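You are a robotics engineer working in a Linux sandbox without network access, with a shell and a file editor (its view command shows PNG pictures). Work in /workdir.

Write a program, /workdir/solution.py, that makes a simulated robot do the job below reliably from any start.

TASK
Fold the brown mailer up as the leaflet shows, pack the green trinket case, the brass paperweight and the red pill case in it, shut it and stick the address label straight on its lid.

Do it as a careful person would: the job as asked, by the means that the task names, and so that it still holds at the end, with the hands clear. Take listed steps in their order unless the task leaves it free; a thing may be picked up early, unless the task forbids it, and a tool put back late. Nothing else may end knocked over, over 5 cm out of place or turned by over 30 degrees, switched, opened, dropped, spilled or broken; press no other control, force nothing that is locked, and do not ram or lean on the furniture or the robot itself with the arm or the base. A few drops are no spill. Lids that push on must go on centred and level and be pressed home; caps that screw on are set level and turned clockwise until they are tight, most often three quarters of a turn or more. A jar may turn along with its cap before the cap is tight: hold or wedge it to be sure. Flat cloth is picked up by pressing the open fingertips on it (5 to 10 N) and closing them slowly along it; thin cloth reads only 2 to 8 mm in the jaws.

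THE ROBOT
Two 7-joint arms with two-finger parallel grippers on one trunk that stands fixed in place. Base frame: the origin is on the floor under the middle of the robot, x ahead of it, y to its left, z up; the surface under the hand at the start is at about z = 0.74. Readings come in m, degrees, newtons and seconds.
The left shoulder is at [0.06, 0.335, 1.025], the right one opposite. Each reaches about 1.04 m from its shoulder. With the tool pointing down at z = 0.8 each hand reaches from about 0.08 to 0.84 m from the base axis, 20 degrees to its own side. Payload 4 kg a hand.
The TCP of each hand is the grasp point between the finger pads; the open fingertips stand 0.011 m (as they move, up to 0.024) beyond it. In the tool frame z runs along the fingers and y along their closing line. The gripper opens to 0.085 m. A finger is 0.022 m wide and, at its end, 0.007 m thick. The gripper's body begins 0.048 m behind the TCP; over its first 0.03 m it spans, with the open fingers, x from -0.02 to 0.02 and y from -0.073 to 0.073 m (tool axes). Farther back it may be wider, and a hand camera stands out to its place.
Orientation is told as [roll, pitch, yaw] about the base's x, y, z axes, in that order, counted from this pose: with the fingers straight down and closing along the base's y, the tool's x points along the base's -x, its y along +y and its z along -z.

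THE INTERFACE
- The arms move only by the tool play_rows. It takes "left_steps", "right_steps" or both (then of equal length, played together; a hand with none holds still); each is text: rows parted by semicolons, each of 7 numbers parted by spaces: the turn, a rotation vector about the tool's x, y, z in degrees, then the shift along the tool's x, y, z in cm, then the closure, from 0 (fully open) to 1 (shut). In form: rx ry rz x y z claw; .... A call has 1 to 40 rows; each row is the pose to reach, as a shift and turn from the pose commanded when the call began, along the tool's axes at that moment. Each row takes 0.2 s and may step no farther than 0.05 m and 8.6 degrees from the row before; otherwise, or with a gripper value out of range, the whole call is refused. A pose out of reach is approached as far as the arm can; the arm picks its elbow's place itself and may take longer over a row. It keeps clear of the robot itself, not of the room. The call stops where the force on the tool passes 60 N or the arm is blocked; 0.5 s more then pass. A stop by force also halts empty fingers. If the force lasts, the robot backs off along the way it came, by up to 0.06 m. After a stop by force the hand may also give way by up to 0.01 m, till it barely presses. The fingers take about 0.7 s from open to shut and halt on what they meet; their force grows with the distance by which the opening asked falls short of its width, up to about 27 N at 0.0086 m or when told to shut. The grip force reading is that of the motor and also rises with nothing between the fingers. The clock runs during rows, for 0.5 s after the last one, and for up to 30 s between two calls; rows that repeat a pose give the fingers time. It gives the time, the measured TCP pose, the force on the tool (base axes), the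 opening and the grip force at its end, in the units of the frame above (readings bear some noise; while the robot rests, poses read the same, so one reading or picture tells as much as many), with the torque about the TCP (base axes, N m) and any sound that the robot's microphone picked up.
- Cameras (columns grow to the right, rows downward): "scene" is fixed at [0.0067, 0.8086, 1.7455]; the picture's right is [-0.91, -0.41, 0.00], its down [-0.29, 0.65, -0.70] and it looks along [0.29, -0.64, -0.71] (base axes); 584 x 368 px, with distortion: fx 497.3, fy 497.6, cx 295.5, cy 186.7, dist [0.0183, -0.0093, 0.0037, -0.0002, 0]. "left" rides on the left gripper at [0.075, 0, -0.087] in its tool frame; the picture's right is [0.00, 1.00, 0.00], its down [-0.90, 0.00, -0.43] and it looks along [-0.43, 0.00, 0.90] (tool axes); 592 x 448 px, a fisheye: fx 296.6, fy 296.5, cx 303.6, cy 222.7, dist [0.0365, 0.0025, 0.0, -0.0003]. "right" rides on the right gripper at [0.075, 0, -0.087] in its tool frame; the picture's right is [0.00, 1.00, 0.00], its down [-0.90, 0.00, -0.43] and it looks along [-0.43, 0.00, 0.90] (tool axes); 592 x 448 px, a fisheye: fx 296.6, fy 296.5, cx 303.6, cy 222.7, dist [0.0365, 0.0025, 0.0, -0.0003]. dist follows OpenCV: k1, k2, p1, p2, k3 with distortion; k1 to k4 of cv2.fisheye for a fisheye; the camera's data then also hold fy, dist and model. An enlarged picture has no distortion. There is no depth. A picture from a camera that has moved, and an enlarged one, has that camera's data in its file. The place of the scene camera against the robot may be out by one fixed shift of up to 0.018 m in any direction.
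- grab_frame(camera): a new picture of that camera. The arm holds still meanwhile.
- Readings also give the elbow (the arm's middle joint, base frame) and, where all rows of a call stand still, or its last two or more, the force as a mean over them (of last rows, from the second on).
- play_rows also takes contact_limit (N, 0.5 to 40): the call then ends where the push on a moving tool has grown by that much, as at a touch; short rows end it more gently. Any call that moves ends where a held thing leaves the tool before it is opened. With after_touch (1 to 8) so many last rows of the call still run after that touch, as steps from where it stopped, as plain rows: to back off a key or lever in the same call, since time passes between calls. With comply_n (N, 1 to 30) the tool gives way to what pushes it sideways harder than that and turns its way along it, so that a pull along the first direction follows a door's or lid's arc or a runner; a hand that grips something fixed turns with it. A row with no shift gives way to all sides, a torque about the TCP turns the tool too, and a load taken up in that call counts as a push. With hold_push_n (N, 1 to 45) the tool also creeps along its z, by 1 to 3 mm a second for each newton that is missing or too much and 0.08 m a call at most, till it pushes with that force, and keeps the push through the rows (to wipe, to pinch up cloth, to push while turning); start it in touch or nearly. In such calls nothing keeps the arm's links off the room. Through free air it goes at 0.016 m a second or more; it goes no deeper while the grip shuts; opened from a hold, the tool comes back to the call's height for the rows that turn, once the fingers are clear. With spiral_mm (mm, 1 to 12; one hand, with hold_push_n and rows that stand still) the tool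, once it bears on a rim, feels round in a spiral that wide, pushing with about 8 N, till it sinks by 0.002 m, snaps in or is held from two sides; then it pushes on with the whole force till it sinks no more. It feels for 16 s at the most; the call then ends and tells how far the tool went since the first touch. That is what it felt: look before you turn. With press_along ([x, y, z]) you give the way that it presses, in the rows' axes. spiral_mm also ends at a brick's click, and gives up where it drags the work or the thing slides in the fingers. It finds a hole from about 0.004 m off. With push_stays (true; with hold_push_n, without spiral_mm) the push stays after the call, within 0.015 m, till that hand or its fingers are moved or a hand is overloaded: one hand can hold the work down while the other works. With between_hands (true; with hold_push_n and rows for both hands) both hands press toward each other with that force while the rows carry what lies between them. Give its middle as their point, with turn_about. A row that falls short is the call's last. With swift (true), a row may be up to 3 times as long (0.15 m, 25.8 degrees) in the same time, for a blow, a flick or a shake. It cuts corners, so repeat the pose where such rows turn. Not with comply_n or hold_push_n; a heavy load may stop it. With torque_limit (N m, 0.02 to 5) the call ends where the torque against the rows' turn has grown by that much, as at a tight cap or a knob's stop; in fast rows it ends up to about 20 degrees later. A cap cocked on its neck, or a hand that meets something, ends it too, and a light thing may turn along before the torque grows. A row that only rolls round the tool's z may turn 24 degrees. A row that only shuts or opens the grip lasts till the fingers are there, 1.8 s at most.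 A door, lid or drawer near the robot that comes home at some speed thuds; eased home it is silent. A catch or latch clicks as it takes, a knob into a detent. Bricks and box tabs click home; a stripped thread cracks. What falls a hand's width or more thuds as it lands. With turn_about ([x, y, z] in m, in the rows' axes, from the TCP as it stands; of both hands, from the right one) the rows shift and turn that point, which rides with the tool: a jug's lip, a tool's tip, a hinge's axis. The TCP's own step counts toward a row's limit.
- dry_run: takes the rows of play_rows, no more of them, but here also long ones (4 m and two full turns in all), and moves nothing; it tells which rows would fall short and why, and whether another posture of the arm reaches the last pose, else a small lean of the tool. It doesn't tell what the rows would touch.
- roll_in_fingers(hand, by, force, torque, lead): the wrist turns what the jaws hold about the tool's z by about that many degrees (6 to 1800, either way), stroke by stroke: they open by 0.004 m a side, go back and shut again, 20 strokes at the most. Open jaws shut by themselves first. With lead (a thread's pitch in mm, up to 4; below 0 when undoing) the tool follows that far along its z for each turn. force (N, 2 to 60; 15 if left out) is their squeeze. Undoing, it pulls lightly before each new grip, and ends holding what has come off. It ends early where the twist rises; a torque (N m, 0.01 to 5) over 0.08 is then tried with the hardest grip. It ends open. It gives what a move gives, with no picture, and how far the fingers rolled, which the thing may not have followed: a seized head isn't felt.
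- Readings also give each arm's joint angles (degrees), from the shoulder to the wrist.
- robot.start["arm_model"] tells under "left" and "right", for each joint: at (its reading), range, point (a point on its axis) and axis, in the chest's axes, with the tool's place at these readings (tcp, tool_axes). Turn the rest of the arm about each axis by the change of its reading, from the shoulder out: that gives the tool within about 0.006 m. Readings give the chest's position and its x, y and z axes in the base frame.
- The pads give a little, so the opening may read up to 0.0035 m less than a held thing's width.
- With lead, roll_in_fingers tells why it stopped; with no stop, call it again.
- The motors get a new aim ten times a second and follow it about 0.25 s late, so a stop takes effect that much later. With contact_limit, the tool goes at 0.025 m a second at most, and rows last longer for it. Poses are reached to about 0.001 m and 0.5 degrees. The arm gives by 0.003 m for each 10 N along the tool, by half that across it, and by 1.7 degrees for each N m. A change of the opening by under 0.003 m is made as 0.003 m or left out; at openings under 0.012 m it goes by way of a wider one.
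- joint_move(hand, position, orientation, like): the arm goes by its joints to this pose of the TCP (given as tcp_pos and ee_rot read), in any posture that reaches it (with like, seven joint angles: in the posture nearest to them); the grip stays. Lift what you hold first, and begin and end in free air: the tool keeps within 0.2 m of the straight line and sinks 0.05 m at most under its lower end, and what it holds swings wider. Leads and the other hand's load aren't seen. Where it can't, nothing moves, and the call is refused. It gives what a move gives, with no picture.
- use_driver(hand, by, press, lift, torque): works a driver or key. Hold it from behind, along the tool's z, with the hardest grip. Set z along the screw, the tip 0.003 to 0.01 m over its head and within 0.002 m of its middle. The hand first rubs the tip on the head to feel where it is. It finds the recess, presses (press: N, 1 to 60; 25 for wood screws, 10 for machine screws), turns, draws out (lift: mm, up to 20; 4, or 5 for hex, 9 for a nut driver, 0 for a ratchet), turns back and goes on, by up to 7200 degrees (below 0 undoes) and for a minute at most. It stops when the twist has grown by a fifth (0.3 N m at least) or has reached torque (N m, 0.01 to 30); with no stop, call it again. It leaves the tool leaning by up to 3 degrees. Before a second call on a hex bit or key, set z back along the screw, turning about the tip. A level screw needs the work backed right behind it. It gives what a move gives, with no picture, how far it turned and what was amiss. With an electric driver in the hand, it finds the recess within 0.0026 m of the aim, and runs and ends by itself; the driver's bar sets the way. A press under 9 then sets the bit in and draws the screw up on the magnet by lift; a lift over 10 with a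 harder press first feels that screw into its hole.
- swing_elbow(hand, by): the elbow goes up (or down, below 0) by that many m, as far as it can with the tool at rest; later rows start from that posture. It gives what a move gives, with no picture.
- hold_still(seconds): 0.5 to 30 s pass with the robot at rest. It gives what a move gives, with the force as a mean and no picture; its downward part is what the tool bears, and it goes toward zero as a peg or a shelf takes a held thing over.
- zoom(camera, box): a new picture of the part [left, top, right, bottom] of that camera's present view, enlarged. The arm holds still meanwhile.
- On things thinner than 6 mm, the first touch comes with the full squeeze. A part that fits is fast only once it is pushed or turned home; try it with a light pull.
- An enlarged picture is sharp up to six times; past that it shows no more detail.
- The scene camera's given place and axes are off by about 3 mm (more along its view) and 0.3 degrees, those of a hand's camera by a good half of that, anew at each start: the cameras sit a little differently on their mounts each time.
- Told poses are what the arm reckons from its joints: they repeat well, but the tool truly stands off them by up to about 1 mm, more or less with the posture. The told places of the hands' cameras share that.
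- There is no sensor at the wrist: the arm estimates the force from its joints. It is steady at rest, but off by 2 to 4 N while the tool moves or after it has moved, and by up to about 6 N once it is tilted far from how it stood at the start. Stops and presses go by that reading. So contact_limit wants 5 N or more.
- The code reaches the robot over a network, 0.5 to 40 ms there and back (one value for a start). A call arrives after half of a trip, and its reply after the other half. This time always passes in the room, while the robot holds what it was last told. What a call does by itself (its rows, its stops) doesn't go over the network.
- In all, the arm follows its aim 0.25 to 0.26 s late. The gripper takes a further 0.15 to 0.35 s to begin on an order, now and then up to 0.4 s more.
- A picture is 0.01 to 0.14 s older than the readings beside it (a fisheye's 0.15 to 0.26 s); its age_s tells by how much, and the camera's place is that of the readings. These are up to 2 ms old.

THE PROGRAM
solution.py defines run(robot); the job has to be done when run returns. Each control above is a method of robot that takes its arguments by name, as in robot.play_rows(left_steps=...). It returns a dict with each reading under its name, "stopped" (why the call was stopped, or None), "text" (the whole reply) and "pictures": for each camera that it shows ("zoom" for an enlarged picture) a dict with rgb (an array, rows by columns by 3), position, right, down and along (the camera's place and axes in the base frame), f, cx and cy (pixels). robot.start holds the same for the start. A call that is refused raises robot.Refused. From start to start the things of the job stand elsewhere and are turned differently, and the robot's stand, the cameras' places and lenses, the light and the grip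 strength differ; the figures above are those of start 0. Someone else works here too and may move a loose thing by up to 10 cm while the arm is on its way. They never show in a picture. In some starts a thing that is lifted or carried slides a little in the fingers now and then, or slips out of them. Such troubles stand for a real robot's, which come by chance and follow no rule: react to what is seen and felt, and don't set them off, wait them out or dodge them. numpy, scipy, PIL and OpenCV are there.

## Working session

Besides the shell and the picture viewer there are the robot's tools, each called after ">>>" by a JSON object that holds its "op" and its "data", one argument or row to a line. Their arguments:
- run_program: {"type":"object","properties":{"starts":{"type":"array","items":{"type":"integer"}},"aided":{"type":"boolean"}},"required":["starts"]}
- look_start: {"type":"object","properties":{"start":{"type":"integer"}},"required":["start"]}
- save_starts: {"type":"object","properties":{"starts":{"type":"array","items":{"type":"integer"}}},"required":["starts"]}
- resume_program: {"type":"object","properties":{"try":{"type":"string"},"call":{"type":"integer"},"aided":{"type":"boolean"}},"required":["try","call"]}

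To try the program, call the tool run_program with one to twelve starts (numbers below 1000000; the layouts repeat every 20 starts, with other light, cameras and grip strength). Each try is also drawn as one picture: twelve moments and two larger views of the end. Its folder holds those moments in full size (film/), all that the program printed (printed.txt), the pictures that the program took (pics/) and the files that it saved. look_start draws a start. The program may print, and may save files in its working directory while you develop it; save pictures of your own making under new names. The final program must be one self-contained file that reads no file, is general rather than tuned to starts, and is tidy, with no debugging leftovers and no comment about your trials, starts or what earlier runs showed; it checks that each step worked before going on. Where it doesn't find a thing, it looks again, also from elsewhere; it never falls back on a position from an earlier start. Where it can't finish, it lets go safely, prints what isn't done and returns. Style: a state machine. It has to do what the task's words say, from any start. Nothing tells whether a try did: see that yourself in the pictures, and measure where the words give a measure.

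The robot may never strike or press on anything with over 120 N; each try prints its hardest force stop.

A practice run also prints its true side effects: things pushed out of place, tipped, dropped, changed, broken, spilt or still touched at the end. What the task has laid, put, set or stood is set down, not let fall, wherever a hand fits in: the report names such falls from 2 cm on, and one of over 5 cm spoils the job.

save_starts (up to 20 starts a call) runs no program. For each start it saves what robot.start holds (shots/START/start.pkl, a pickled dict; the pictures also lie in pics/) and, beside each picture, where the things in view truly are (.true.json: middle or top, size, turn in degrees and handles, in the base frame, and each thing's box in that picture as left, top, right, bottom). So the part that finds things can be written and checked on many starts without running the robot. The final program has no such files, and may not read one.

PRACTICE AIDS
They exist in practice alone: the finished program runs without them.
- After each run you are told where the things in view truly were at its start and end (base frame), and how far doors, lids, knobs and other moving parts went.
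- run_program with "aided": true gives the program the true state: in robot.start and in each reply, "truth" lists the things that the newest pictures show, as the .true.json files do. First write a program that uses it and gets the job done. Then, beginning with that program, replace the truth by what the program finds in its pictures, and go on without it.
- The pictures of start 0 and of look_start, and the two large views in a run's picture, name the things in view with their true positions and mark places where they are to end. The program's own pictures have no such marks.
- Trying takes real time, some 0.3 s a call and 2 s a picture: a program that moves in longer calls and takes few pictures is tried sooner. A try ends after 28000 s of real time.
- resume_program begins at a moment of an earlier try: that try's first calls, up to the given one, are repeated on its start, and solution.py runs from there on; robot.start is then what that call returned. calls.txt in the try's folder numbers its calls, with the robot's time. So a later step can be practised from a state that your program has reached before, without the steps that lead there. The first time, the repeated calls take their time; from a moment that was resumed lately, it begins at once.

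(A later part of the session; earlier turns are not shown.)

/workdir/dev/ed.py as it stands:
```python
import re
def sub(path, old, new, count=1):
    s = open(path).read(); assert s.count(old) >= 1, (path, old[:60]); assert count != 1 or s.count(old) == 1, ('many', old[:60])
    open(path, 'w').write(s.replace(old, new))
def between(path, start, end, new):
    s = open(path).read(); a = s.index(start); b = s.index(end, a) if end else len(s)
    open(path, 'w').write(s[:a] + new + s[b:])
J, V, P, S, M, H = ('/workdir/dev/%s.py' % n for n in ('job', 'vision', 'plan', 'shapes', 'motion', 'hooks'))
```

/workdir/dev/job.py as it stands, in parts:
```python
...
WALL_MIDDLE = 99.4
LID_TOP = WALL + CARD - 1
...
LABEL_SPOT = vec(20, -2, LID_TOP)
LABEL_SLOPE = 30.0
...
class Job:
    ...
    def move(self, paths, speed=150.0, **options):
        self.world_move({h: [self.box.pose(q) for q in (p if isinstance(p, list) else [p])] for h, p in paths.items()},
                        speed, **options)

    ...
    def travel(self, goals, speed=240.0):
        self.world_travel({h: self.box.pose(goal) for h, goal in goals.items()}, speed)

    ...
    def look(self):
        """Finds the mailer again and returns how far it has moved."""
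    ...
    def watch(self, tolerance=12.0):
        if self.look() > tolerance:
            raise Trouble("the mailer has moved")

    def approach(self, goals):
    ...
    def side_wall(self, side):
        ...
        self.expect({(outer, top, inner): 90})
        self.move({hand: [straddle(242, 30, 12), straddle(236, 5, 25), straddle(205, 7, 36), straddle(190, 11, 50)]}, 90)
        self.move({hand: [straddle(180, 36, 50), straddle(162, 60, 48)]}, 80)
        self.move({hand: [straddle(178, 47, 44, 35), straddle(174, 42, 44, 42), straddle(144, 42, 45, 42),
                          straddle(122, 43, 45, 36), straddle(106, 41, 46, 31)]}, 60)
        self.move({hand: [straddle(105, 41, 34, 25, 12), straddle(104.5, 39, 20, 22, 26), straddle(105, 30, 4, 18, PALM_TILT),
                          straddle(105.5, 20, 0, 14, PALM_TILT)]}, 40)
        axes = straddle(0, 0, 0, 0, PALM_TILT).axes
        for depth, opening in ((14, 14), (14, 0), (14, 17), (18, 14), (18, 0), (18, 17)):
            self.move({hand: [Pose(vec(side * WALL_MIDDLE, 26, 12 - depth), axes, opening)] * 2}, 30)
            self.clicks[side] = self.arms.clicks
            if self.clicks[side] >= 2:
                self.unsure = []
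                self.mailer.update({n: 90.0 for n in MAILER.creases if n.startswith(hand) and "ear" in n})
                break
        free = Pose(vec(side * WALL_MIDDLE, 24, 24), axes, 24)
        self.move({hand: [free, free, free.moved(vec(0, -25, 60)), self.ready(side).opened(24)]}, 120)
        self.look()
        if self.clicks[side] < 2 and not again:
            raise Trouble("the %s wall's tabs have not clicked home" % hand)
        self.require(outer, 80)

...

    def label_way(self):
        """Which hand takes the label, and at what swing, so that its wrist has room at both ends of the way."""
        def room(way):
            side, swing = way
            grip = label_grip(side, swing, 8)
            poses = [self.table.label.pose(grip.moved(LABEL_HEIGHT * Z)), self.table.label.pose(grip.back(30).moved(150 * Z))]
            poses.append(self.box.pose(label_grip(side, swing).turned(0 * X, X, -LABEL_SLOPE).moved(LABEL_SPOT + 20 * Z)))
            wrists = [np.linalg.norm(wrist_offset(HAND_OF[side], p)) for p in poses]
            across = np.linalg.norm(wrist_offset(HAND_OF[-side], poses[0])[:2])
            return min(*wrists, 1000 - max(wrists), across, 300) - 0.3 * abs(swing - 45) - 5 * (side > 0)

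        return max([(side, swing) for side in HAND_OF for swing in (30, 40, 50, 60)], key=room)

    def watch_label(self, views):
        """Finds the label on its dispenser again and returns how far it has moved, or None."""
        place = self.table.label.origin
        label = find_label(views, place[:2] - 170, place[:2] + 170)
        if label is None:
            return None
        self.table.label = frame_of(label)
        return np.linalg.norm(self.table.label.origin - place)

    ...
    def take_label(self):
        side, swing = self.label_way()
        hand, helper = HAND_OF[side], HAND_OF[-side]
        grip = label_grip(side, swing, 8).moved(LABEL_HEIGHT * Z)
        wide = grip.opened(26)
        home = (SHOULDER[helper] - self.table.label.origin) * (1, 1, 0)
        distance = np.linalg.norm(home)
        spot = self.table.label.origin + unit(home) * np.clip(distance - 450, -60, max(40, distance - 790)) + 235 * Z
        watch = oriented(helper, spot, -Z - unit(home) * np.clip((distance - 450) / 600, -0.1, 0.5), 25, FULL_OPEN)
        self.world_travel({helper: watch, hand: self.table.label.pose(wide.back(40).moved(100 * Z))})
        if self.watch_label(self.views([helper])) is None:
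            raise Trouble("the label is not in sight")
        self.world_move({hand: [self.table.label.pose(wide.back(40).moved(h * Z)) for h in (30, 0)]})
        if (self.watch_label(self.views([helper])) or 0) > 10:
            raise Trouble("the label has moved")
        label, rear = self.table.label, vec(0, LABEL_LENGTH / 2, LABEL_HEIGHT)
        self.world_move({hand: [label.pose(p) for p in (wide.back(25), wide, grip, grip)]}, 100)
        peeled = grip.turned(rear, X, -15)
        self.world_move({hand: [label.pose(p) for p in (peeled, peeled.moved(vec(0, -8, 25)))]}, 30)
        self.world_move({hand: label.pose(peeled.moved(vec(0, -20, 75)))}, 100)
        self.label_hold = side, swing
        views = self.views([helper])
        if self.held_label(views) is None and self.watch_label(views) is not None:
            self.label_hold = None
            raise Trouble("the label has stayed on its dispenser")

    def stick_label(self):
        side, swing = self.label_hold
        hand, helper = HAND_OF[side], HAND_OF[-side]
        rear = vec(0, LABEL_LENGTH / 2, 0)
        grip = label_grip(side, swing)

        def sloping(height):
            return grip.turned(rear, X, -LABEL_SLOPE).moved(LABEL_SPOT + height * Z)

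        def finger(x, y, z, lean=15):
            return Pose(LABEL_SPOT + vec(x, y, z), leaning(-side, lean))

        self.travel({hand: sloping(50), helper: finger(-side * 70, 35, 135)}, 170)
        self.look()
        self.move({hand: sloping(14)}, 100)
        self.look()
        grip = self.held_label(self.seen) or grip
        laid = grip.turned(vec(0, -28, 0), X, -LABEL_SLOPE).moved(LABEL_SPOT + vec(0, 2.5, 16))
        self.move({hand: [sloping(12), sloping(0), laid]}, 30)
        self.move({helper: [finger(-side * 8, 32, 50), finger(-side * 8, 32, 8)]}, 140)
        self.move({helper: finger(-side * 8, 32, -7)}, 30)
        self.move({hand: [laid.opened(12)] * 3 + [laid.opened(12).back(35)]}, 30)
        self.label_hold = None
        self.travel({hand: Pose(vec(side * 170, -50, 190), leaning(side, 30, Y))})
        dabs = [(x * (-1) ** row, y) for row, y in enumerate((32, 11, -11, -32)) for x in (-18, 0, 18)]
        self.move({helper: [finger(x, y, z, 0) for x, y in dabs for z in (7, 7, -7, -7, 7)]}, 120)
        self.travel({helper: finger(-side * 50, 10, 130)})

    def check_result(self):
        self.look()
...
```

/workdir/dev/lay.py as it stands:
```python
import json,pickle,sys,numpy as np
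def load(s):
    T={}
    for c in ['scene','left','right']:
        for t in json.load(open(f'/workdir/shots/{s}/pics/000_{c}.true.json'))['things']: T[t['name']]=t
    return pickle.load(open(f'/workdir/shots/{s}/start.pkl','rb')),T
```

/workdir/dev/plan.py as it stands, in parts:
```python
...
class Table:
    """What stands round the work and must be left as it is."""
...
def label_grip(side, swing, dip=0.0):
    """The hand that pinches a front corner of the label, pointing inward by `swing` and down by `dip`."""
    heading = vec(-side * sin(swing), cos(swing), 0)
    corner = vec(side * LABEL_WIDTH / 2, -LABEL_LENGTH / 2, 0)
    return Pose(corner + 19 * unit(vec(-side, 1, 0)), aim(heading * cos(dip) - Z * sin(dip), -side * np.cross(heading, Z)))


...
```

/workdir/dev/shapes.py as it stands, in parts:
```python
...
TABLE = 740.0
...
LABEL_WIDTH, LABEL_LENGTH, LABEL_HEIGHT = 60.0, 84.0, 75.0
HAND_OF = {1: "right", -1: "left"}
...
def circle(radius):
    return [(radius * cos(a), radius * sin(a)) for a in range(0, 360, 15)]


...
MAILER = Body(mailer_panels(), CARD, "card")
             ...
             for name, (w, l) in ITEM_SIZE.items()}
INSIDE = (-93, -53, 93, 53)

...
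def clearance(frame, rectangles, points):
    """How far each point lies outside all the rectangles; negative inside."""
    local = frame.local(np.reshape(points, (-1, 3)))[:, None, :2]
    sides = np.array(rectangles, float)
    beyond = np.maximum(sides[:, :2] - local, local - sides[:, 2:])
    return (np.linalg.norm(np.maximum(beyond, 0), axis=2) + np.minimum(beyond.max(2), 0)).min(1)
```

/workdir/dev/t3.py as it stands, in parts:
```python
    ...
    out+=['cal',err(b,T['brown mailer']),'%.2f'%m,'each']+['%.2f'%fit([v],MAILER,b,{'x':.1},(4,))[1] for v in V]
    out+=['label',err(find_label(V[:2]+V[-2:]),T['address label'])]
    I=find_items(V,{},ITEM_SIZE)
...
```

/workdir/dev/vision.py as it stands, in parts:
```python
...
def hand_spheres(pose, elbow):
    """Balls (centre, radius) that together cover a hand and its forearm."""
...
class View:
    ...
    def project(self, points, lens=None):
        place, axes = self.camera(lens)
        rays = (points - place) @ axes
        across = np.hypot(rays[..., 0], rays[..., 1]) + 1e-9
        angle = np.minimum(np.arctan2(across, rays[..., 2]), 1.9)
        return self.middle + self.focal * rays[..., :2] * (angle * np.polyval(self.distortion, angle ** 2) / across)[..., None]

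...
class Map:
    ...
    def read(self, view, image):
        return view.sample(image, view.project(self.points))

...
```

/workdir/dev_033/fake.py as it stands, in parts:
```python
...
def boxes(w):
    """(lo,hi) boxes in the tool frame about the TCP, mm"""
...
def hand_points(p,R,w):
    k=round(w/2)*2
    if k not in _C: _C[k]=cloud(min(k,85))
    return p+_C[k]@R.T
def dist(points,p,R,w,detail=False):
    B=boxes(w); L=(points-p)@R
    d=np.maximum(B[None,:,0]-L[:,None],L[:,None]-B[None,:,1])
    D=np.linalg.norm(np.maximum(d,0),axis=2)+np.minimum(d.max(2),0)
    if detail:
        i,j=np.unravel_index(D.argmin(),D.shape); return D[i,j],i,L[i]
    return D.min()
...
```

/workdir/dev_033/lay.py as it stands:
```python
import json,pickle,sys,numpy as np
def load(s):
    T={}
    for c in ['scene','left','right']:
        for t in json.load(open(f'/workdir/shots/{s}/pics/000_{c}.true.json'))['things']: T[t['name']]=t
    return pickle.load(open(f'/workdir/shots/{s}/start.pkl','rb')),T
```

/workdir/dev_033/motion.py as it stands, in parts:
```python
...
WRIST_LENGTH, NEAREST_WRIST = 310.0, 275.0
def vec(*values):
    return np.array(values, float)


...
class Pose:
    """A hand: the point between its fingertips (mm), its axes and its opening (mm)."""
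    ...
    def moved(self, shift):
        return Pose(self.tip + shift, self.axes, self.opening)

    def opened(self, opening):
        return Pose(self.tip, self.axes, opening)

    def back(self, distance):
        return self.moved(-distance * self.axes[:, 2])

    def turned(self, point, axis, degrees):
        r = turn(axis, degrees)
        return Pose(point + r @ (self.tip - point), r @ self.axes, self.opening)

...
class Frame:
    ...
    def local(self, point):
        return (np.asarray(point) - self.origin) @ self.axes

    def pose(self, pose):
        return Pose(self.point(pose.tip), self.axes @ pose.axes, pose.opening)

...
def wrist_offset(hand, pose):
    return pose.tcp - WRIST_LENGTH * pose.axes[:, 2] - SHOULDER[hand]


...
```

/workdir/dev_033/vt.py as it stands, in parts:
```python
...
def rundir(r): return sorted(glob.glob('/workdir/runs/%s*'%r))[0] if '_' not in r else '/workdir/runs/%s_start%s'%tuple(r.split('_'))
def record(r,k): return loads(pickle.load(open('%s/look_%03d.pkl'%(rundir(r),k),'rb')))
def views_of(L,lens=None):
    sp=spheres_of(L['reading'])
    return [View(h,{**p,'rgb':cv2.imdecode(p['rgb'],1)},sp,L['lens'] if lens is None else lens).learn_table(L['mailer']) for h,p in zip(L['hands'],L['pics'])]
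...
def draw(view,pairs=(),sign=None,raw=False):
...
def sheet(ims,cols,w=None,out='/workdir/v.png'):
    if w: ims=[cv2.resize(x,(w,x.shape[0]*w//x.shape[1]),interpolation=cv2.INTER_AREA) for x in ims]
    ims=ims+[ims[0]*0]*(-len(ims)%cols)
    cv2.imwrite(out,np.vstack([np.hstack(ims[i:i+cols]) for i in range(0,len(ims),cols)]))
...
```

```bash
cd /workdir
cp -r dev dev_035; for f in runs/035*/log.txt; do echo -n "${f:13:3} "; sed -E 's/ #[0-9]+ t[0-9]+:/:/; s/^([0-9]+)[a-z_]+/|\1/' $f | tr -d '\n' | sed -E 's/\|[0-9]+:\|/|/g; s/\|[0-9]+:\|/|/g; s/ goal\([^)]*\)//g; s/ edge [^|]*items/ it/; s/ c[0-9]+\/[0-9]+//g; s/ [0-9]+ (r|l)(f|b)e=[^|]*//g; s/stopped in row [0-9]+ \((.)[a-z]+ hand\)/stop\1/g; s/the force on the tool changed[^}]*/touch/g' | cut -c1-900; echo; done
```

```text
t22 |0: it 3|1: b g {#36 stopr: touch} r|2: lag6 12 fw=25/25 mv7 13 fw=?/90 rfe=-40/-38 lfe=-40/-38|3: lag6 16 rw=27/26|4: 17 e-3,-1,-0 18 e-4,-1,-0 19 bw=?/90 LID=?/0 rw=2/-6 lbe=-19/-13 mv10|5: 21 rw=2/-11|6: 22 rw=2/-13 23 rw=2/-14|7: 25 rw=2/-17 26 rw=2/-17 27 rw=2/-17 lfe=86/85|8: lag3 29 liw=29/35 {#207 cc}|10: lag3 34 riw=30/33 {#241 cc}|11: g in0.98 (-52,5) /(-54,9,11)|12: b in0.96 (57,-15) /(57,-11,11)|13: r in0.95 (11,15) /(9,21,12)|14: 48 rw=101/109|15: 51 lw=101/107|16:|17: 54 LID=?/83 TF=?/97 55 LID=?/87 TF=?/87|18: held -1,3,0.0|19: held 0,3,0.7|20: 61 mv9

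t24 |0: it 3|1: b r g|2: lag8 12 fw=23/23 mv7 13 fw=?/92 rfe=-41/-40 lfe=-41/-39|3: lag6 16 rw=28/28|4: 19 bw=?/90 LID=?/0 rw=-0/-4 lbe=-18/-18|5:|6:|7: 25 rw=-0/-14 26 rw=-0/-14 27 rw=-0/-14 lfe=87/86|8: lag3 29 liw=29/36 {#206 cc}|10: lag3 34 riw=30/35 {#242 cc}|11: g in0.97 (-52,3) /(-55,8,11)|12: b in0.97 (57,-17) /(58,-14,11)|13: r in0.96 (9,19) /(8,20,12)|14: 47 rw=100/108|15: 50 lw=101/108|16:|17: 53 LID=?/85 TF=?/97 54 LID=?/86 TF=?/88|18: held -0,1,0.2|19: held 1,4,0.4|20: 60 lw=100/114

t27 |0: it 3|1: r b g|2: lag7 12 fw=24/23 13 fw=?/91 rfe=-40/-39 lfe=-40/-38|3: lag6 16 rw=27/27|4: 19 bw=?/90 LID=?/0 rw=-2/-7 lbe=-18/-19|5: 21 rw=-2/-15|6: 23 rw=-2/-16|7: 25 rw=-2/-19 26 rw=-2/-19 27 rw=-2/-19 lfe=87/86|8: lag3 29 liw=31/35 {#209 cc}|9:|10: lag3 36 riw=29/33 {#251 cc}|11: g in0.96 (-53,15) /(-55,10,11)|12: b in0.94 (55,-15) /(56,-12,11)|13: r in0.95 (7,24) /(8,21,12)|14: 49 rw=99/107|15: 52 lw=100/108|16:|17: 55 LID=?/85 TF=?/89 56 LID=?/93 TF=?/89|18: held -1,3,-0.3|19: 60 mv11 held 0,2,-0.3|20:

t29 |0: it 2|1: b r w27.5 TROUBLE the green trinket case is not in the fingers|1: RECOVERED g|2: lag8 17 fw=24/24 18 fw=?/91 rfe=-40/-39 lfe=-40/-39|3: lag7 21 rw=28/28|4: 24 bw=?/90 LID=?/0 rw=-0/-4 lbe=-18/-18|5:|6:|7:|8: lag3 34 liw=33/37 {#234 cc}|10: lag4 39 riw=30/34 {#268 cc}|11: g in0.98 (-51,11) /(-55,9,11)|12: b in0.95 (55,-17) /(56,-12,11)|13: r {#331 stopr: touch} in0.96 (7,22) /(8,19,12)|14: 52 rw=100/107|15: 55 lw=100/106|16:|17: 58 LID=?/84 TF=?/97 59 LID=?/93 TF=?/89|18: held -2,4,0.8|19: held -2,2,1.1|20: 65 mv8

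t30 |0: it 3|1: b TROUBLE a move ended early (stopr: the held thing left|1: RECOVERED b r g|2: lag7 15 fw=26/27 16 fw=?/91 rfe=-40/-39 lfe=-40/-39|3: lag6 19 rw=26/27|4: 22 bw=?/90 LID=?/0 rw=1/-3 lbe=-18/-15 mv8|5:|6: 26 rw=1/-13|7: 28 rw=1/-15 29 rw=1/-15 30 rw=1/-15 lfe=87/85|8: lag3 32 liw=32/36 {#230 cc}|9:|10: lag3 39 riw=30/33 {#273 cc}|11: g {#292 stopr: touch} in0.98 (-50,9) /(-52,7,11)|12: b in0.94 (55,-21) /(57,-17,11)|13: r TROUBLE a move ended early (stopr: the held thing left|13: RECOVERED r in0.96 (11,21) /(10,18,12)|14: 55 rw=101/106|15: 58 lw=100/108|16:|17: 61 LID=83/84 TF=96/97 62 LID=91/93 TF=88/89|18: held 2,4,-0.1|19: 66 mv31 held 2,4,-0.1|20:

t32 |0: it 3|1: b r g|2: lag8 12 fw=24/27 13 fw=?/90 rfe=-40/-38 lfe=-40/-38|3: lag6 16 rw=27/27|4: 19 bw=?/90 LID=?/0 rw=-0/-6 lbe=-18/-18 mv6|5:|6: 23 rw=-0/-14|7: 25 rw=-0/-15 26 rw=-0/-15 27 rw=-0/-15 lfe=86/85|8: lag2 29 liw=33/38 {#207 cc}|9:|10: lag3 36 riw=30/32 {#249 cc}|11: g in0.97 (-54,5) /(-54,8,11)|12: b in0.96 (55,-16) /(56,-14,11)|13: w36.0 TROUBLE the red pill case is not in the fingers|13: RECOVERED r in0.97 (7,22) /(8,20,12)|14: 52 rw=100/107|15: 55 lw=100/109|16: 56 e0,-3,-1|17: 58 LID=82/83 TF=97/97 59 LID=92/89 TF=88/87|18: held -2,2,0.0|19: held -2,2,0.2|20: 65 mv13

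t33 |0: it 3|1: r TROUBLE a move ended early (stopr: the held thing left|1: RECOVERED g b TROUBLE a move ended early (stopr: the held thing left|1: RECOVERED b|2: lag8 17 fw=23/23 mv7 18 fw=?/91 rfe=-41/-40 lfe=-41/-40|3: lag7 21 rw=26/27|4: 24 bw=?/90 LID=?/-2 rw=3/1 lbe=-19/15 mv12|5:|6:|7:|8: lag4 34 liw=33/36 {#236 cc}|10: lag4 39 riw=29/33 {#270 cc}|11: g in0.97 (-53,15) /(-56,9,11)|12: b in0.93 (57,-14) /(57,-11,11)|13: r in0.95 (10,23) /(9,20,12)|14: 52 rw=101/106|15: 55 lw=101/106|16:|17: 58 LID=?/84 TF=?/97 59 LID=?/93 TF=?/89|18: held -2,3,0.9|19: held -4,5,0.1|20: 65 mv10

t35 |0: it 3|1: g r b|2: lag7 12 fw=24/24 mv7 13 fw=?/91 rfe=-41/-39 lfe=-41/-39|3: lag6 16 rw=28/29|4: 19 bw=?/90 LID=?/0 rw=-1/-5 lbe=-18/-19|5:|6:|7:|8: lag3 29 liw=31/35 {#206 cc}|9:|10: lag3 36 riw=29/33 {#250 cc}|11: g in0.98 (-53,15) /(-54,7,11)|12: b in0.97 (55,-17) /(56,-14,11)|13: r in0.95 (11,15) /(9,20,12)|14: 49 rw=101/108|15: 52 lw=100/108|16:|17: 55 LID=?/84 TF=?/97 56 LID=?/93 TF=?/89|18: held 0,4,-0.2|19: held 2,3,-0.1|20:

t38 |0: it 3|1: b g r|2: lag7 12 fw=23/23 mv8 13 fw=?/92 rfe=-41/-40 lfe=-41/-39|3: lag7 16 rw=27/27|4: 19 bw=?/90 LID=?/0 rw=1/-4 lbe=-18/-16 mv8|5:|6:|7: 25 rw=1/-14 26 rw=1/-14 27 rw=1/-14 lfe=87/85|8: lag3 29 liw=31/36 {#206 cc}|10: lag3 34 riw=30/33 {#239 cc}|11: g in0.97 (-52,3) /(-56,7,11)|12: b in0.94 (55,-17) /(56,-15,11)|13: r in0.96 (9,22) /(8,19,12)|14: 47 rw=100/108|15: 50 lw=101/107|16: 51 e-2,-3,0|17: 53 LID=?/85 TF=?/97 54 LID=?/93 TF=?/89|18: held None|19: held -2,4,-0.6|20: 60 mv11

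t5/ |0: it 3|1: b g {#36 stopr: touch} r 9 mv10|2: lag7 15 fw=24/25 mv7 16 fw=?/91 rfe=-41/-39 lfe=-41/-39|3: lag7 19 rw=28/28|4: 22 bw=?/90 LID=?/0 rw=-1/-7 lbe=-18/-18|5:|6:|7: 28 rw=-0/-14 29 rw=-0/-14|8: lag2 32 e3,-1,0 liw=32/38 {#221 cc}|9:|10: lag4 39 riw=31/35 {#268 cc}|11: g in0.98 (-54,5) /(-54,9,11)|12: b in0.96 (55,-15) /(58,-11,11)|13: r in0.96 (7,22) /(8,20,12)|14: 52 rw=100/107|15: 55 lw=100/106|16:|17: 58 LID=?/83 TF=?/97 59 LID=?/88 TF=?/88|18: held -1,1,-0.3|19: held 1,4,-0.2|20:

t77 |0: it 3|1: b g r TROUBLE a move ended early (stopr: the held thing left|1: RECOVERED r|2: lag8 15 fw=25/27 16 fw=?/90 rfe=-40/-38 lfe=-40/-37|3: lag6 19 rw=28/28|4: 22 bw=?/90 LID=?/0 rw=1/-5 lbe=-19/0 mv9|5: 24 rw=1/-13|6: 25 rw=1/-13 lbe=-19/0 26 rw=1/-13 lbe=-19/0|7: 28 rw=1/-15 29 rw=1/-15|8: lag3 32 liw=32/36 {#227 cc}|9:|10: lag4 39 riw=31/33 {#270 cc}|11: g in0.97 (-52,3) /(-55,8,11)|12: b in0.96 (53,-17) /(55,-14,11)|13: r in0.96 (9,15) /(9,19,12)|14: 52 rw=101/110|15: 55 lw=101/108|16:|17: 58 LID=?/83 TF=?/97 59 LID=?/88 TF=?/88|18: held -1,3,0.2|19: held -2,4,0.5|20: 65 mv8
```

```bash
cd /workdir; for s in 24 38 22 33 35; do d=runs/035_start$s; n=$(grep '^8side' $d/log.txt | grep -o '{#[0-9]*' | tr -d '{#'); echo "$s"; awk -v n=$n '$1>=n-3 && $1<=n' $d/trace.txt | sed -E 's/ q[-0-9,]+//g; s/ r\[.*//; s/play t[0-9]+//' | tr '\n' ';'; echo;  n=$(grep '^10side' $d/log.txt | grep -o '{#[0-9]*' | tr -d '{#'); awk -v n=$n '$1>=n-3 && $1<=n' $d/trace.txt | sed -E 's/ q[-0-9,]+//g; s/ l\[.* r\[/ r[/; s/play t[0-9]+//' | tr '\n' ';'; echo; done
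```

```text
24
203  l[508   9 789] F[-2  1  8] w12.0;204  l[510   7 777] F[ 1  2 -1] w14.7;205  l[511  10 773] F[-13   4  36] w9.7;206  l[512   9 771] F[ 1  0 -1] w10.1;
239  r[ 524 -188  776] F[-1 -1  2] w14.1;240  r[ 524 -188  773] F[-10   0  42] w14.7;241  r[ 524 -188  773] F[-9 -1 41] w13.2;242  r[ 524 -189  771] F[-10  -1  38] w17.2;
38
203  l[509   8 788] F[0 0 8] w16.0;204  l[510   8 774] F[-18   4  36] w16.0;205  l[511  10 773] F[-16   6  34] w10.0;206  l[511   9 771] F[-16   5  31] w17.3;
236  r[ 519 -188  787] F[ 0 -2 12] w14.7;237  r[ 520 -188  774] F[-11  -6  42] w16.0;238  r[ 521 -191  774] F[-10  -9  38] w9.5;239  r[ 521 -189  771] F[-11  -9  36] w17.3;
22
204  l[511   9 786] F[-2 -3  7] w13.6;205  l[513   9 773] F[-16   1  36] w14.0;206  l[514  10 773] F[-16   1  36] w12.0;207  l[514   8 771] F[-14   0  30] w17.2;
238  r[ 523 -188  776] F[-2  0  0] w14.4;239  r[ 523 -188  773] F[-16   1  40] w14.9;240  r[ 523 -188  773] F[-16   1  39] w14.4;241  r[ 523 -189  771] F[-15   1  34] w17.2;
33
233  l[526  23 809] F[0 3 0] w32.0;234  l[509   7 787] F[ 2  1 11] w16.8;235  l[510   7 775] F[-15   4  40] w16.8;236  l[511  11 772] F[-12   6  35] w9.9;
267  r[ 521 -186  778] F[-2  0  3] w15.5;268  r[ 522 -186  774] F[-17  -2  44] w17.2;269  r[ 522 -188  774] F[-14  -5  41] w13.2;270  r[ 523 -188  772] F[-13  -7  39] w16.5;
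35
203  l[520 -53 787] F[-1  0  9] w15.2;204  l[521 -53 777] F[-3  0  1] w14.4;205  l[522 -53 774] F[-17   4  35] w15.6;206  l[523 -50 773] F[-17   7  31] w9.6;
247  r[ 528 -167  785] F[0 0 5] w14.8;248  r[ 530 -167  774] F[-14  -4  39] w15.2;249  r[ 532 -169  773] F[-12  -7  42] w9.6;250  r[ 532 -167  771] F[-10  -4  32] w17.6;
```

```bash
cd /workdir; for s in 30 32; do d=runs/035_start$s; n=$(grep '^18take' $d/log.txt | grep -o ' #[0-9]*' | head -1| tr -d ' #'); echo "$s $n"; awk -v n=$n '$1>=n' $d/trace.txt | grep -v hold | sed -E 's/ q[-0-9,]+//g; s/play t[0-9]+//; s/ +/ /g'; done
```

```text
30 436
437 l[600 198 985] F[0 0 1] w85.2 r[619 97 923] F[ 0 1 -1] w25.9
440 l[600 198 985] F[0 0 2] w85.2 r[620 97 824] F[0 2 1] w25.9
443 l[600 198 985] F[0 0 1] w85.2 r[622 135 822] F[0 0 5] w0.5
444 l[600 198 985] F[0 0 1] w85.2 r[618 134 863] F[ 0 3 -1] w0.5
445 l[600 198 985] F[0 0 1] w85.2 r[607 129 913] F[-1 0 -3] w0.5
448 l[555 -19 957] F[0 1 0] w0.0 r[ 497 -136 890] F[ 2 2 -2] w0.5
452 l[555 -19 958] F[0 1 1] w0.0 r[ 501 -105 854] F[ 0 1 -1] w0.5
456 l[555 -19 958] F[0 1 0] w0.0 r[ 497 -106 831] F[ 0 3 29] w0.5
457 l[558 -49 831] F[0 0 1] w0.0 r[ 497 -106 831] F[ 0 2 29] w0.5
458 l[559 -49 824] F[-3 2 14] w0.0 r[ 499 -106 831] F[ 2 3 28] w0.5
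459 l[560 -50 824] F[ 0 1 13] w0.0 r[ 481 -138 824] F[ 0 2 -3] w12.0
460 l[560 -50 824] F[ 0 1 13] w0.0 r[ 490 -230 951] F[ 0 1 -1] w0.0
461 l[516 -67 823] F[-3 2 11] w0.0 r[ 490 -230 950] F[0 2 1] w0.0
462 l[495 -50 830] F[ 0 -1 0] w0.0 r[ 490 -230 950] F[-2 2 -1] w0.0
463 l[534 -9 953] F[0 0 0] w0.0 r[ 490 -231 950] F[-2 1 -1] w0.0
32 410
411 l[612 296 924] F[ 0 -2 0] w26.0 r[610 175 984] F[0 0 1] w84.8
414 l[613 296 824] F[-2 0 0] w26.0 r[610 175 984] F[0 0 1] w84.8
417 l[620 258 821] F[-1 0 2] w0.4 r[610 175 984] F[0 0 1] w84.8
418 l[618 260 866] F[-2 -1 -3] w0.4 r[610 175 984] F[0 0 1] w84.8
419 l[606 265 916] F[-1 -2 -1] w0.4 r[610 175 984] F[0 0 1] w84.8
422 l[490 -55 894] F[-1 -1 -1] w0.4 r[ 565 -161 958] F[0 0 1] w0.0
426 l[490 -57 857] F[ 0 0 -1] w0.4 r[ 565 -161 958] F[0 0 1] w0.0
430 l[482 -54 821] F[ 0 -3 -1] w0.4 r[ 565 -161 957] F[0 0 1] w0.0
431 l[482 -55 821] F[-1 -3 -1] w0.4 r[ 558 -101 830] F[0 0 1] w0.0
432 l[482 -54 821] F[ 0 -2 -2] w0.4 r[ 558 -101 824] F[-4 -4 19] w0.0
433 l[460 -29 830] F[-2 -3 -3] w12.0 r[ 558 -101 824] F[-4 -4 18] w0.0
434 l[463 109 952] F[ 0 0 -1] w0.0 r[ 558 -101 824] F[-3 -4 19] w0.0
435 l[463 109 951] F[-1 0 0] w0.0 r[514 -89 823] F[-1 -4 16] w0.0
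436 l[463 110 951] F[-1 0 0] w0.0 r[492 -72 830] F[ 0 0 -1] w0.0
437 l[463 109 951] F[-1 0 0] w0.0 r[ 538 -144 952] F[ 0 -1 0] w0.0
```

```bash
cd /workdir; sed -n 1,158p dev/fake.py | cut -c1-220 | grep -n -i -A14 "def hand_points\|def boxes\|GRIP\|def hand" | head -70
```

```text
43:def boxes(w):
44-    """(lo,hi) boxes in the tool frame about the TCP, mm"""
45-    t=reach(w); h=w/2; B=[]
46-    for sg in (1,-1):
47-        def add(x,y0,y1,z0,z1): B.append(([-x,min(sg*y0,sg*y1),z0],[x,max(sg*y0,sg*y1),z1]))
48-        add(11,h,h+7,t-8,t); add(11,h,h+12,t-38,t-8); add(14,h,h+29,t-52,t-39)
49-        yo=63+10*w/85; y0=h+31
50-        for k in range(4):
51-            z1=t-52+(-70-(t-52))*k/4; z0=t-52+(-70-(t-52))*(k+1)/4
52-            add(17,max(0,h*(1-k/3)),y0+(yo-y0)*(k+1)/4,z0,z1)
53-    B+=[([-20,-35,-80],[20,35,-44]),([-20,-42-31*w/85,-95],[20,42+31*w/85,-70]),([-37,-26,-300],[37,26,-78]),([-26,-40,-300],[26,40,-78]),
54-        ([60,-18,-116],[98,18,-76]),([37,-12,-118],[62,12,-100]),([-58,-16,-124],[-35,16,-81]),([37,-46,-183],[82,46,-136])]
55-    return np.array(B,float)
56-def cloud(w,step=8):
57-    out=[]
--
64:def hand_points(p,R,w):
65-    k=round(w/2)*2
66-    if k not in _C: _C[k]=cloud(min(k,85))
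67-    return p+_C[k]@R.T
68-def dist(points,p,R,w,detail=False):
69-    B=boxes(w); L=(points-p)@R
70-    d=np.maximum(B[None,:,0]-L[:,None],L[:,None]-B[None,:,1])
71-    D=np.linalg.norm(np.maximum(d,0),axis=2)+np.minimum(d.max(2),0)
72-    if detail:
73-        i,j=np.unravel_index(D.argmin(),D.shape); return D[i,j],i,L[i]
74-    return D.min()
75-class Fake:
76-    class Refused(Exception): pass
77-    def __init__(s,n):
78-        s.start,s.T=load(n); s.n=n; s.start['truth']=list(s.T.values()); s.clock=0; s.notes=[]; s.tag=''; s.calls=0
--
88:            r[h+'_force']=[0,0,0]; r[h+'_moment']=[0,0,0]; r[h+'_gripper_width']=w/1000; r[h+'_gripper_force']=0; r[h+'_joint angles']=np.degrees(s.arm[h].q).tolist()
89-        return r
90-    def check(s,errs):
91-        st=s.stats.setdefault(s.tag,{'err':(0,''),'margin':(999,''),'hh':999,'table':(999,'')})
92-        for h,e in errs.items():
93-            st['err']=max(st['err'],(e,h[0])); m,j=s.arm[h].margin(); st['margin']=min(st['margin'],(m,h[0]+str(j)))
94-        (pl,Rl,wl),(pr,Rr,wr)=s.cmd['left'],s.cmd['right']
95-        Lp,Rp=hand_points(pl*1000,Rl,wl),hand_points(pr*1000,Rr,wr)
96-        if np.linalg.norm(pl-pr)<0.45: st['hh']=min(st['hh'],dist(Lp,pr*1000,Rr,wr))
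97-        S={}
98-        for h,a in s.arm.items():
99-            p,R,_,P=a.fk(a.q); pts=[P[1],P[3],P[5],p-R[:,2]*0.13]
100-            S[h]=np.vstack([np.linspace(pts[i],pts[i+1],14) for i in range(3)])*1000
101-        st['aa']=min(st.get('aa',999),np.linalg.norm(S['left'][:,None]-S['right'][None],axis=2).min()-100)
102-        for P,(p,R,w),h in ((Lp,s.cmd['left'],'l'),(Rp,s.cmd['right'],'r')):
```

```bash
cd /workdir; ls runs/035_start30/film runs/035_start30/pics | head -40; python3 - <<'E'
exec(open('/workdir/dev/vt.py').read())
ims=[]
for r,k in (('035_30',64),('035_30',65),('035_27',58)):
    L=record(r,k)
    ims+= [draw(v) for v in views_of(L)]
    print(r,k,L['tag'],[ (n,L['T'][n]['centre']) for n in ('brown mailer lid',) if n in L['T']])
sheet(ims,3,480)
E
```

```text
runs/035_start30/film:
00_0s.png
01_38s.png
02_64s.png
03_100s.png
04_128s.png
05_197s.png
06_253s.png
07_352s.png
08_435s.png
09_571s.png
10_667s.png
11_751s.png

runs/035_start30/pics:
000_left.json
000_left.png
000_right.json
000_right.png
000_scene.json
000_scene.png
003_left.json
003_left.png
004_right.json
004_right.png
008_left.json
008_left.png
009_right.json
009_right.png
013_left.json
013_left.png
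014_right.json
014_right.png
019_right.json
019_right.png
026_scene.json
026_scene.png
027_left.json
027_left.png
028_right.json
035_30 64 18take_l [('brown mailer lid', [0.527, -0.076, 0.797])]
035_30 65 18take_l [('brown mailer lid', [0.529, -0.045, 0.797])]
035_27 58 18take_l [('brown mailer lid', [0.526, -0.072, 0.797])]
```

View /workdir/v.png

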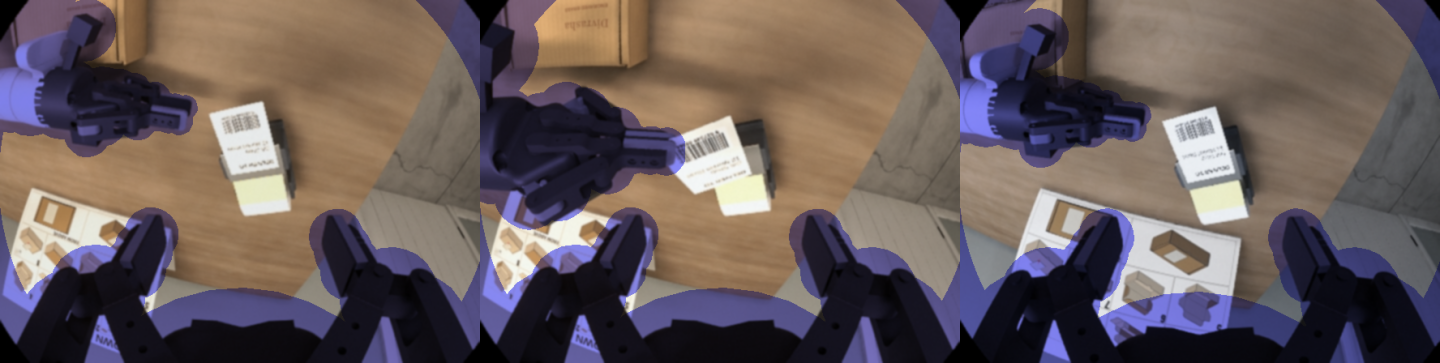

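```bash
cd /workdir; cat > /tmp/lw.py <<'E'
exec(open('/workdir/dev/vt.py').read())
import json
src=open('/workdir/dev/fake.py').read()
a=src.index('def boxes(w)'); b=src.index('def dist(')
reach=finger_reach; _C={}
exec(src[a:b])
sys.path.insert(0,'/workdir/dev'); from lay import load
BOX={0:(510,-100),2:(510,-90),4:(510,-90),8:(510,-90),9:(510,-90),11:(520,-110),13:(510,-90),14:(510,-90),18:(510,-90)}
def boxclear(box,pose):
    P=hand_points(pose.tcp,pose.axes,pose.opening)
    P=np.vstack([P]+[pose.tcp-d*pose.axes[:,2]+47*np.array(circle(1))@pose.axes[:,:2].T for d in range(140,330,15)])
    L=box.local(P); lo,hi=vec(-105,-59,0),vec(105,59,61)
    d=np.maximum(lo-L,L-hi); return (np.linalg.norm(np.maximum(d,0),axis=1)+np.minimum(d.max(1),0)).min()
for n in range(20):
    s,T=load(n); t=T['address label']; label=Frame((*vec(*t['centre'][:2])*1000,TABLE),t['yaw'])
    box=Frame((*(vec(*BOX.get(n,(520,-70)))+(4,-2)),TABLE),-86); out=[]
    for side in (-1,1):
        for swing in (30,40,50,60):
            grip = label_grip(side, swing, 8)
            poses = [label.pose(grip.moved(LABEL_HEIGHT * Z)), label.pose(grip.back(30).moved(150 * Z))]
            poses.append(box.pose(label_grip(side, swing).turned(0 * X, X, -LABEL_SLOPE).moved(LABEL_SPOT + 20 * Z)))
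            wrists = [np.linalg.norm(wrist_offset(HAND_OF[side], p)) for p in poses]
            across = np.linalg.norm(wrist_offset(HAND_OF[-side], poses[0])[:2])
            room=min(*wrists, 1000 - max(wrists), across, 300)
            sc=room - 0.3 * abs(swing - 45) - 5 * (side > 0)
            cl=[min(boxclear(box,label.pose(label_grip(side,swing,dip).moved(LABEL_HEIGHT*Z).opened(26).back(k))) for k in (0,20,40)) for dip in (8,14,20)]
            out.append((sc,'%s%d r%.0f c%s'%('LR'[side>0],swing,room,'/'.join('%.0f'%c for c in cl))))
    out.sort(reverse=True)
    print(n,np.int32(label.origin[:2]),t['yaw'],' | '.join(o[1] for o in out[:3] if o[0]>230))
E
python3 /tmp/lw.py
```

```text
0 [493 333] -107.0 L50 r300 c352/350/348 | L40 r300 c350/348/346 | L60 r300 c353/351/349
1 [468 310] -89.0 L50 r300 c291/289/288 | L60 r300 c293/291/289 | R60 r300 c96/103/114
2 [350 400] -94.0 L50 r300 c424/422/420 | L40 r300 c422/420/419 | L60 r300 c426/424/421
3 [465 299] -53.0 R60 r300 c1/25/48 | R50 r288 c6/27/50 | R40 r242 c29/45/62
4 [354 390] -62.0 R60 r300 c92/111/134 | R50 r282 c145/157/173 | L60 r265 c395/394/392
5 [396 278] -77.0 R60 r300 c94/101/110 | R50 r288 c123/127/133 | R40 r242 c148/150/153
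6 [563 235] -112.0 L50 r300 c223/221/219 | L40 r300 c221/220/218 | L60 r300 c225/223/221
7 [611 217] -60.0 R60 r300 c-9/0/4 | R50 r288 c-10/1/4 | R40 r242 c-9/0/7
8 [483 411] -97.0 L50 r300 c414/412/411 | L40 r300 c413/411/410 | L60 r300 c416/414/412
9 [634 314] -105.0 L50 r300 c317/315/314 | L40 r300 c316/314/313 | L60 r300 c319/317/315
10 [642 188] -64.0 R60 r300 c-9/8/19 | R50 r288 c-13/-5/-2 | L60 r270 c136/137/139
11 [652 113] -88.0 L50 r300 c131/132/131 | L60 r300 c133/132/131 | R60 r300 c-21/-18/-9
12 [642 205] -120.0 L50 r300 c199/197/195 | L40 r300 c197/196/194 | L60 r300 c201/199/197
13 [605 348] -113.0 L50 r300 c353/351/350 | L40 r300 c352/350/348 | L60 r300 c355/353/351
14 [635 259] -77.0 L50 r300 c241/241/241 | L60 r300 c246/245/244 | R60 r300 c-1/22/45
15 [564 278] -63.0 R60 r300 c-2/19/40 | R50 r288 c-1/21/43 | R40 r242 c2/25/47
16 [563 251] -73.0 R60 r300 c-4/15/33 | R50 r288 c-2/19/39 | L60 r281 c217/216/214
17 [355 284] -108.0 L50 r300 c305/303/301 | L40 r300 c304/302/300 | L60 r300 c304/302/300
18 [646 291] -83.0 L50 r300 c283/282/280 | L40 r300 c266/266/265 | L60 r300 c284/282/281
19 [495 230] -105.0 L50 r300 c219/217/215 | L40 r300 c218/216/214 | L60 r300 c221/219/217
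```

```bash
cd /workdir; python3 - <<'E'
exec(open('/workdir/dev/vt.py').read())
ims=[]
for r in ('035_32','035_38','035_30','035_33'):
    F=sorted(glob.glob(rundir(r)+'/look_*.pkl')); L=record(r,int(F[-1][-7:-4]))
    t=L['T']['address label']; p=vec(*t['centre'])*1000
    print({k:v for k,v in t.items() if k not in('box',)})
    for v,pic in zip(views_of(L),L['pics']):
        c=np.int32(v.project(p[None])[0]); im=cv2.imdecode(pic['rgb'],1)[:,:,::-1]
        ims.append(cv2.resize(cv2.getRectSubPix(im,(170,170),tuple(map(float,c))),(340,340),interpolation=cv2.INTER_CUBIC))
sheet(ims,4)
E
```

```text
{'name': 'address label', 'centre': [0.525, -0.075, 0.799], 'size': [0.06, 0.084, 0.0], 'yaw': -86.0, 'tilt': 2, 'foot_top_z': [0.797, 0.801]}
{'name': 'address label', 'centre': [0.515, -0.099, 0.799], 'size': [0.06, 0.084, 0.0], 'yaw': -86.0, 'tilt': 2, 'foot_top_z': [0.797, 0.801]}
{'name': 'address label', 'centre': [0.53, -0.067, 0.799], 'size': [0.06, 0.084, 0.0], 'yaw': -84.0, 'tilt': 2, 'foot_top_z': [0.797, 0.801]}
{'name': 'address label', 'centre': [0.518, -0.102, 0.799], 'size': [0.06, 0.084, 0.0], 'yaw': -86.0, 'tilt': 2, 'foot_top_z': [0.797, 0.801]}
```

View /workdir/v.png

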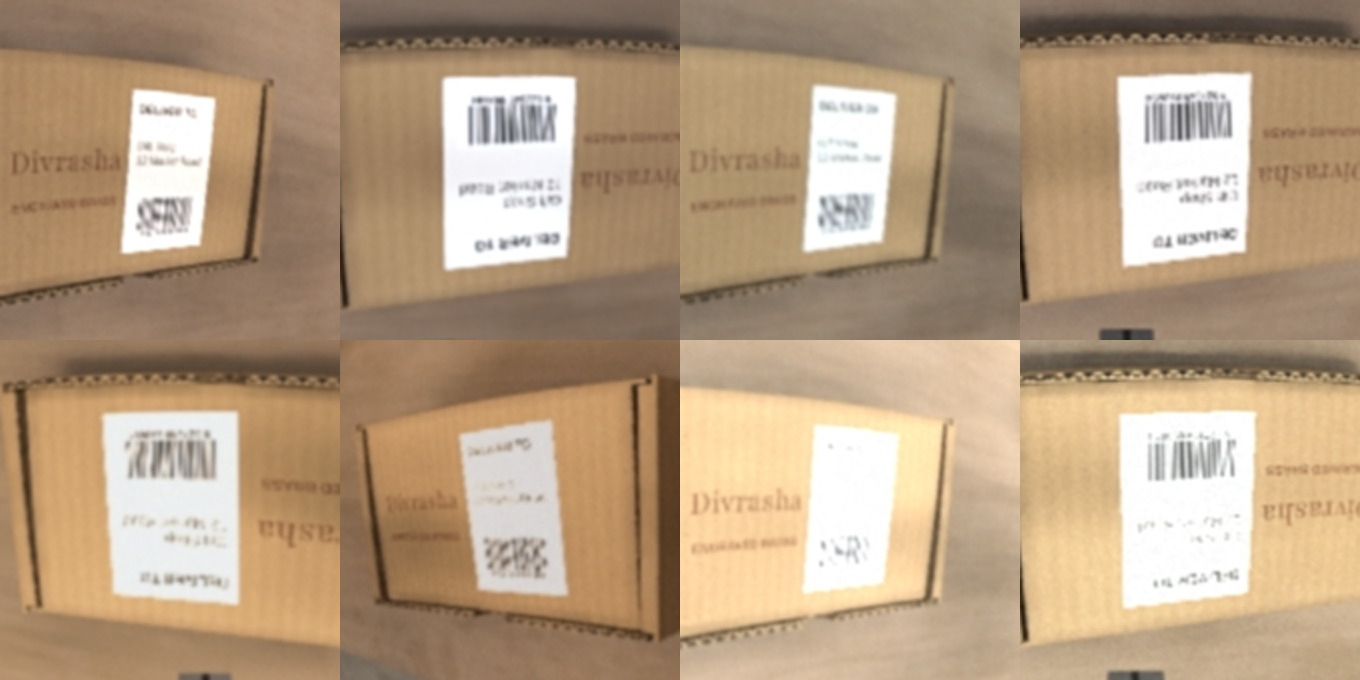

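```bash
cd /workdir; python3 - <<'E'
exec(open('dev/ed.py').read())
between(J,'        for depth, opening in ((14, 14)','        free = Pose(vec(side * WALL_MIDDLE, 24','''        for depth in (14, 18):
            for opening in (14, 0, 17):
                self.move({hand: [Pose(vec(side * WALL_MIDDLE, 26, 12 - depth), axes, opening)] * 2}, 30)
                self.clicks[side] = self.arms.clicks
            if self.clicks[side] >= 2:
                self.unsure = []
                self.mailer.update({n: 90.0 for n in MAILER.creases if n.startswith(hand) and "ear" in n})
                break
''')
between(J,'    def label_way(self):','    def watch_label','''    def label_way(self):
        """Which hand takes the label, at what swing and dip, so that it clears the box and its wrist has room all the way."""
        def merit(way):
            side, swing, dip = way
            hand, grip = HAND_OF[side], self.table.label.pose(label_grip(*way).moved(LABEL_HEIGHT * Z))
            laying = self.box.pose(label_grip(side, swing).turned(0 * X, X, -LABEL_SLOPE).moved(LABEL_SPOT + 20 * Z))
            wrists = [np.linalg.norm(wrist_offset(hand, p)) for p in (grip, grip.back(30).moved(75 * Z), laying)]
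            room = min(*wrists, 1000 - max(wrists), np.linalg.norm(wrist_offset(HAND_OF[-side], grip)[:2]), 285)
            centres, radii = hand_spheres(grip.back(20), grip.back(WRIST_LENGTH).tip)
            gaps = np.maximum(0, (clearance(self.box, [OUTSIDE], centres), centres[:, 2] - TABLE - LID_TOP))
            return room - 0.4 * abs(swing - 45) - dip - 5 * (side > 0) - 3 * max(0, (radii - np.hypot(*gaps)).max())

        return max([(side, swing, dip) for side in HAND_OF for swing in (30, 40, 50, 60, 70) for dip in (8, 14, 20)], key=merit)

''')
sub(S,'INSIDE = (-93, -53, 93, 53)','INSIDE, OUTSIDE = (-93, -53, 93, 53), (-105, -59, 105, 59)')
sub(J,'side, swing = self.label_way()','side, swing, dip = self.label_way()')
sub(J,'''        grip = label_grip(side, swing, 8).moved(LABEL_HEIGHT * Z)
        wide = grip.opened(26)
''','''        grip = label_grip(side, swing, dip).moved(LABEL_HEIGHT * Z)
        wide, backward = grip.opened(20 + 0.75 * dip), -label_grip(side, swing).axes[:, 2] + 0.1 * Z
''')
sub(J,'self.table.label.pose(wide.back(40).moved(100 * Z))','self.table.label.pose(wide.moved(40 * backward + 100 * Z))')
sub(J,'self.table.label.pose(wide.back(40).moved(h * Z))','self.table.label.pose(wide.moved(40 * backward + h * Z))')
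sub(J,'(wide.back(25), wide, grip, grip)','(wide.moved(25 * backward), wide, grip, grip)')
sub(J,'.moved(LABEL_SPOT + vec(0, 2.5, 16))','.moved(LABEL_SPOT + vec(0, 2.5, 16 + 0.8 * max(0, swing - 50)))')
between(J,'        dabs = [(x * (-1)','        self.travel({helper: finger(-side * 50, 10, 130)})\n\n','''        for rows in ((32, 11), (-11, -32)):
            dabs = [(x * way, y) for way, y in zip((1, -1), rows) for x in (-24, -8, 8, 24)]
            self.move({helper: [finger(x, y, z, 0) for x, y in dabs for z in (7, 7, -7, -7, 7)]}, 120)
            self.travel({helper: finger(-side * 50, 10, 130)})
            self.look()
''')
sub(J,'''            self.look()
        self.travel({helper: finger(-side * 50, 10, 130)})
''','''            self.look()
''')
E
sed -n '/def stick_label/,/def recover/p' dev/job.py
python3 - <<'E'
s=open('/tmp/lw.py').read()
s=s[:s.index('    for side in (-1,1):')]+'''    j=object.__new__(Job); j.box=box; j.table=Table(0,label,None); side,swing,dip=j.label_way()
    g=label.pose(label_grip(side,swing,dip).moved(LABEL_HEIGHT*Z))
    print(n,'LR'[side>0],swing,dip,'c%.0f'%min(boxclear(box,g.opened(26).back(k)) for k in (0,20,40)),'w%.0f'%np.linalg.norm(wrist_offset(HAND_OF[side],g)),end=' | ')
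'''
exec(s)
E
```

```text
    def stick_label(self):
        side, swing = self.label_hold
        hand, helper = HAND_OF[side], HAND_OF[-side]
        rear = vec(0, LABEL_LENGTH / 2, 0)
        grip = label_grip(side, swing)

        def sloping(height):
            return grip.turned(rear, X, -LABEL_SLOPE).moved(LABEL_SPOT + height * Z)

        def finger(x, y, z, lean=15):
            return Pose(LABEL_SPOT + vec(x, y, z), leaning(-side, lean))

        self.travel({hand: sloping(50), helper: finger(-side * 70, 35, 135)}, 170)
        self.look()
        self.move({hand: sloping(14)}, 100)
        self.look()
        grip = self.held_label(self.seen) or grip
        laid = grip.turned(vec(0, -28, 0), X, -LABEL_SLOPE).moved(LABEL_SPOT + vec(0, 2.5, 16 + 0.8 * max(0, swing - 50)))
        self.move({hand: [sloping(12), sloping(0), laid]}, 30)
        self.move({helper: [finger(-side * 8, 32, 50), finger(-side * 8, 32, 8)]}, 140)
        self.move({helper: finger(-side * 8, 32, -7)}, 30)
        self.move({hand: [laid.opened(12)] * 3 + [laid.opened(12).back(35)]}, 30)
        self.label_hold = None
        self.travel({hand: Pose(vec(side * 170, -50, 190), leaning(side, 30, Y))})
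        for rows in ((32, 11), (-11, -32)):
            dabs = [(x * way, y) for way, y in zip((1, -1), rows) for x in (-24, -8, 8, 24)]
            self.move({helper: [finger(x, y, z, 0) for x, y in dabs for z in (7, 7, -7, -7, 7)]}, 120)
            self.travel({helper: finger(-side * 50, 10, 130)})
            self.look()

    def check_result(self):
        self.look()
        self.require("lid", 80, "press the lid home")
        guess = LABEL.lying(*self.box.point(LABEL_SPOT)[:2], self.box.yaw, LID_TOP)
        label, matched, _ = fit(self.seen, LABEL, guess, PLACE, (12, 8, 5, 4))
        if matched < 0.5:
            raise Trouble("the label is not on the lid", "take the label")
        print("The mailer is packed and shut; the label lies %.1f degrees askew." % (label["yaw"] - self.box.yaw))

    # After a step has failed

    def recover(self, stage):
0 L 40 8 c350 w412 | 1 L 50 8 c291 w333 | 2 L 40 8 c422 w354 | 3 R 50 8 c6 w492 | 4 R 50 8 c145 w458 | 5 R 50 8 c123 w375 | 6 L 40 8 c221 w426 | 7 R 50 14 c1 w536 | 8 L 40 8 c413 w412 | 9 L 40 8 c316 w481 | 10 L 70 8 c149 w362 | 11 L 40 8 c123 w344 | 12 L 40 8 c197 w525 | 13 L 40 8 c352 w528 | 14 L 50 8 c241 w350 | 15 L 70 8 c238 w329 | 16 L 70 8 c218 w369 | 17 L 40 8 c304 w318 | 18 L 40 8 c266 w355 | 19 L 40 8 c218 w334 | 
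```

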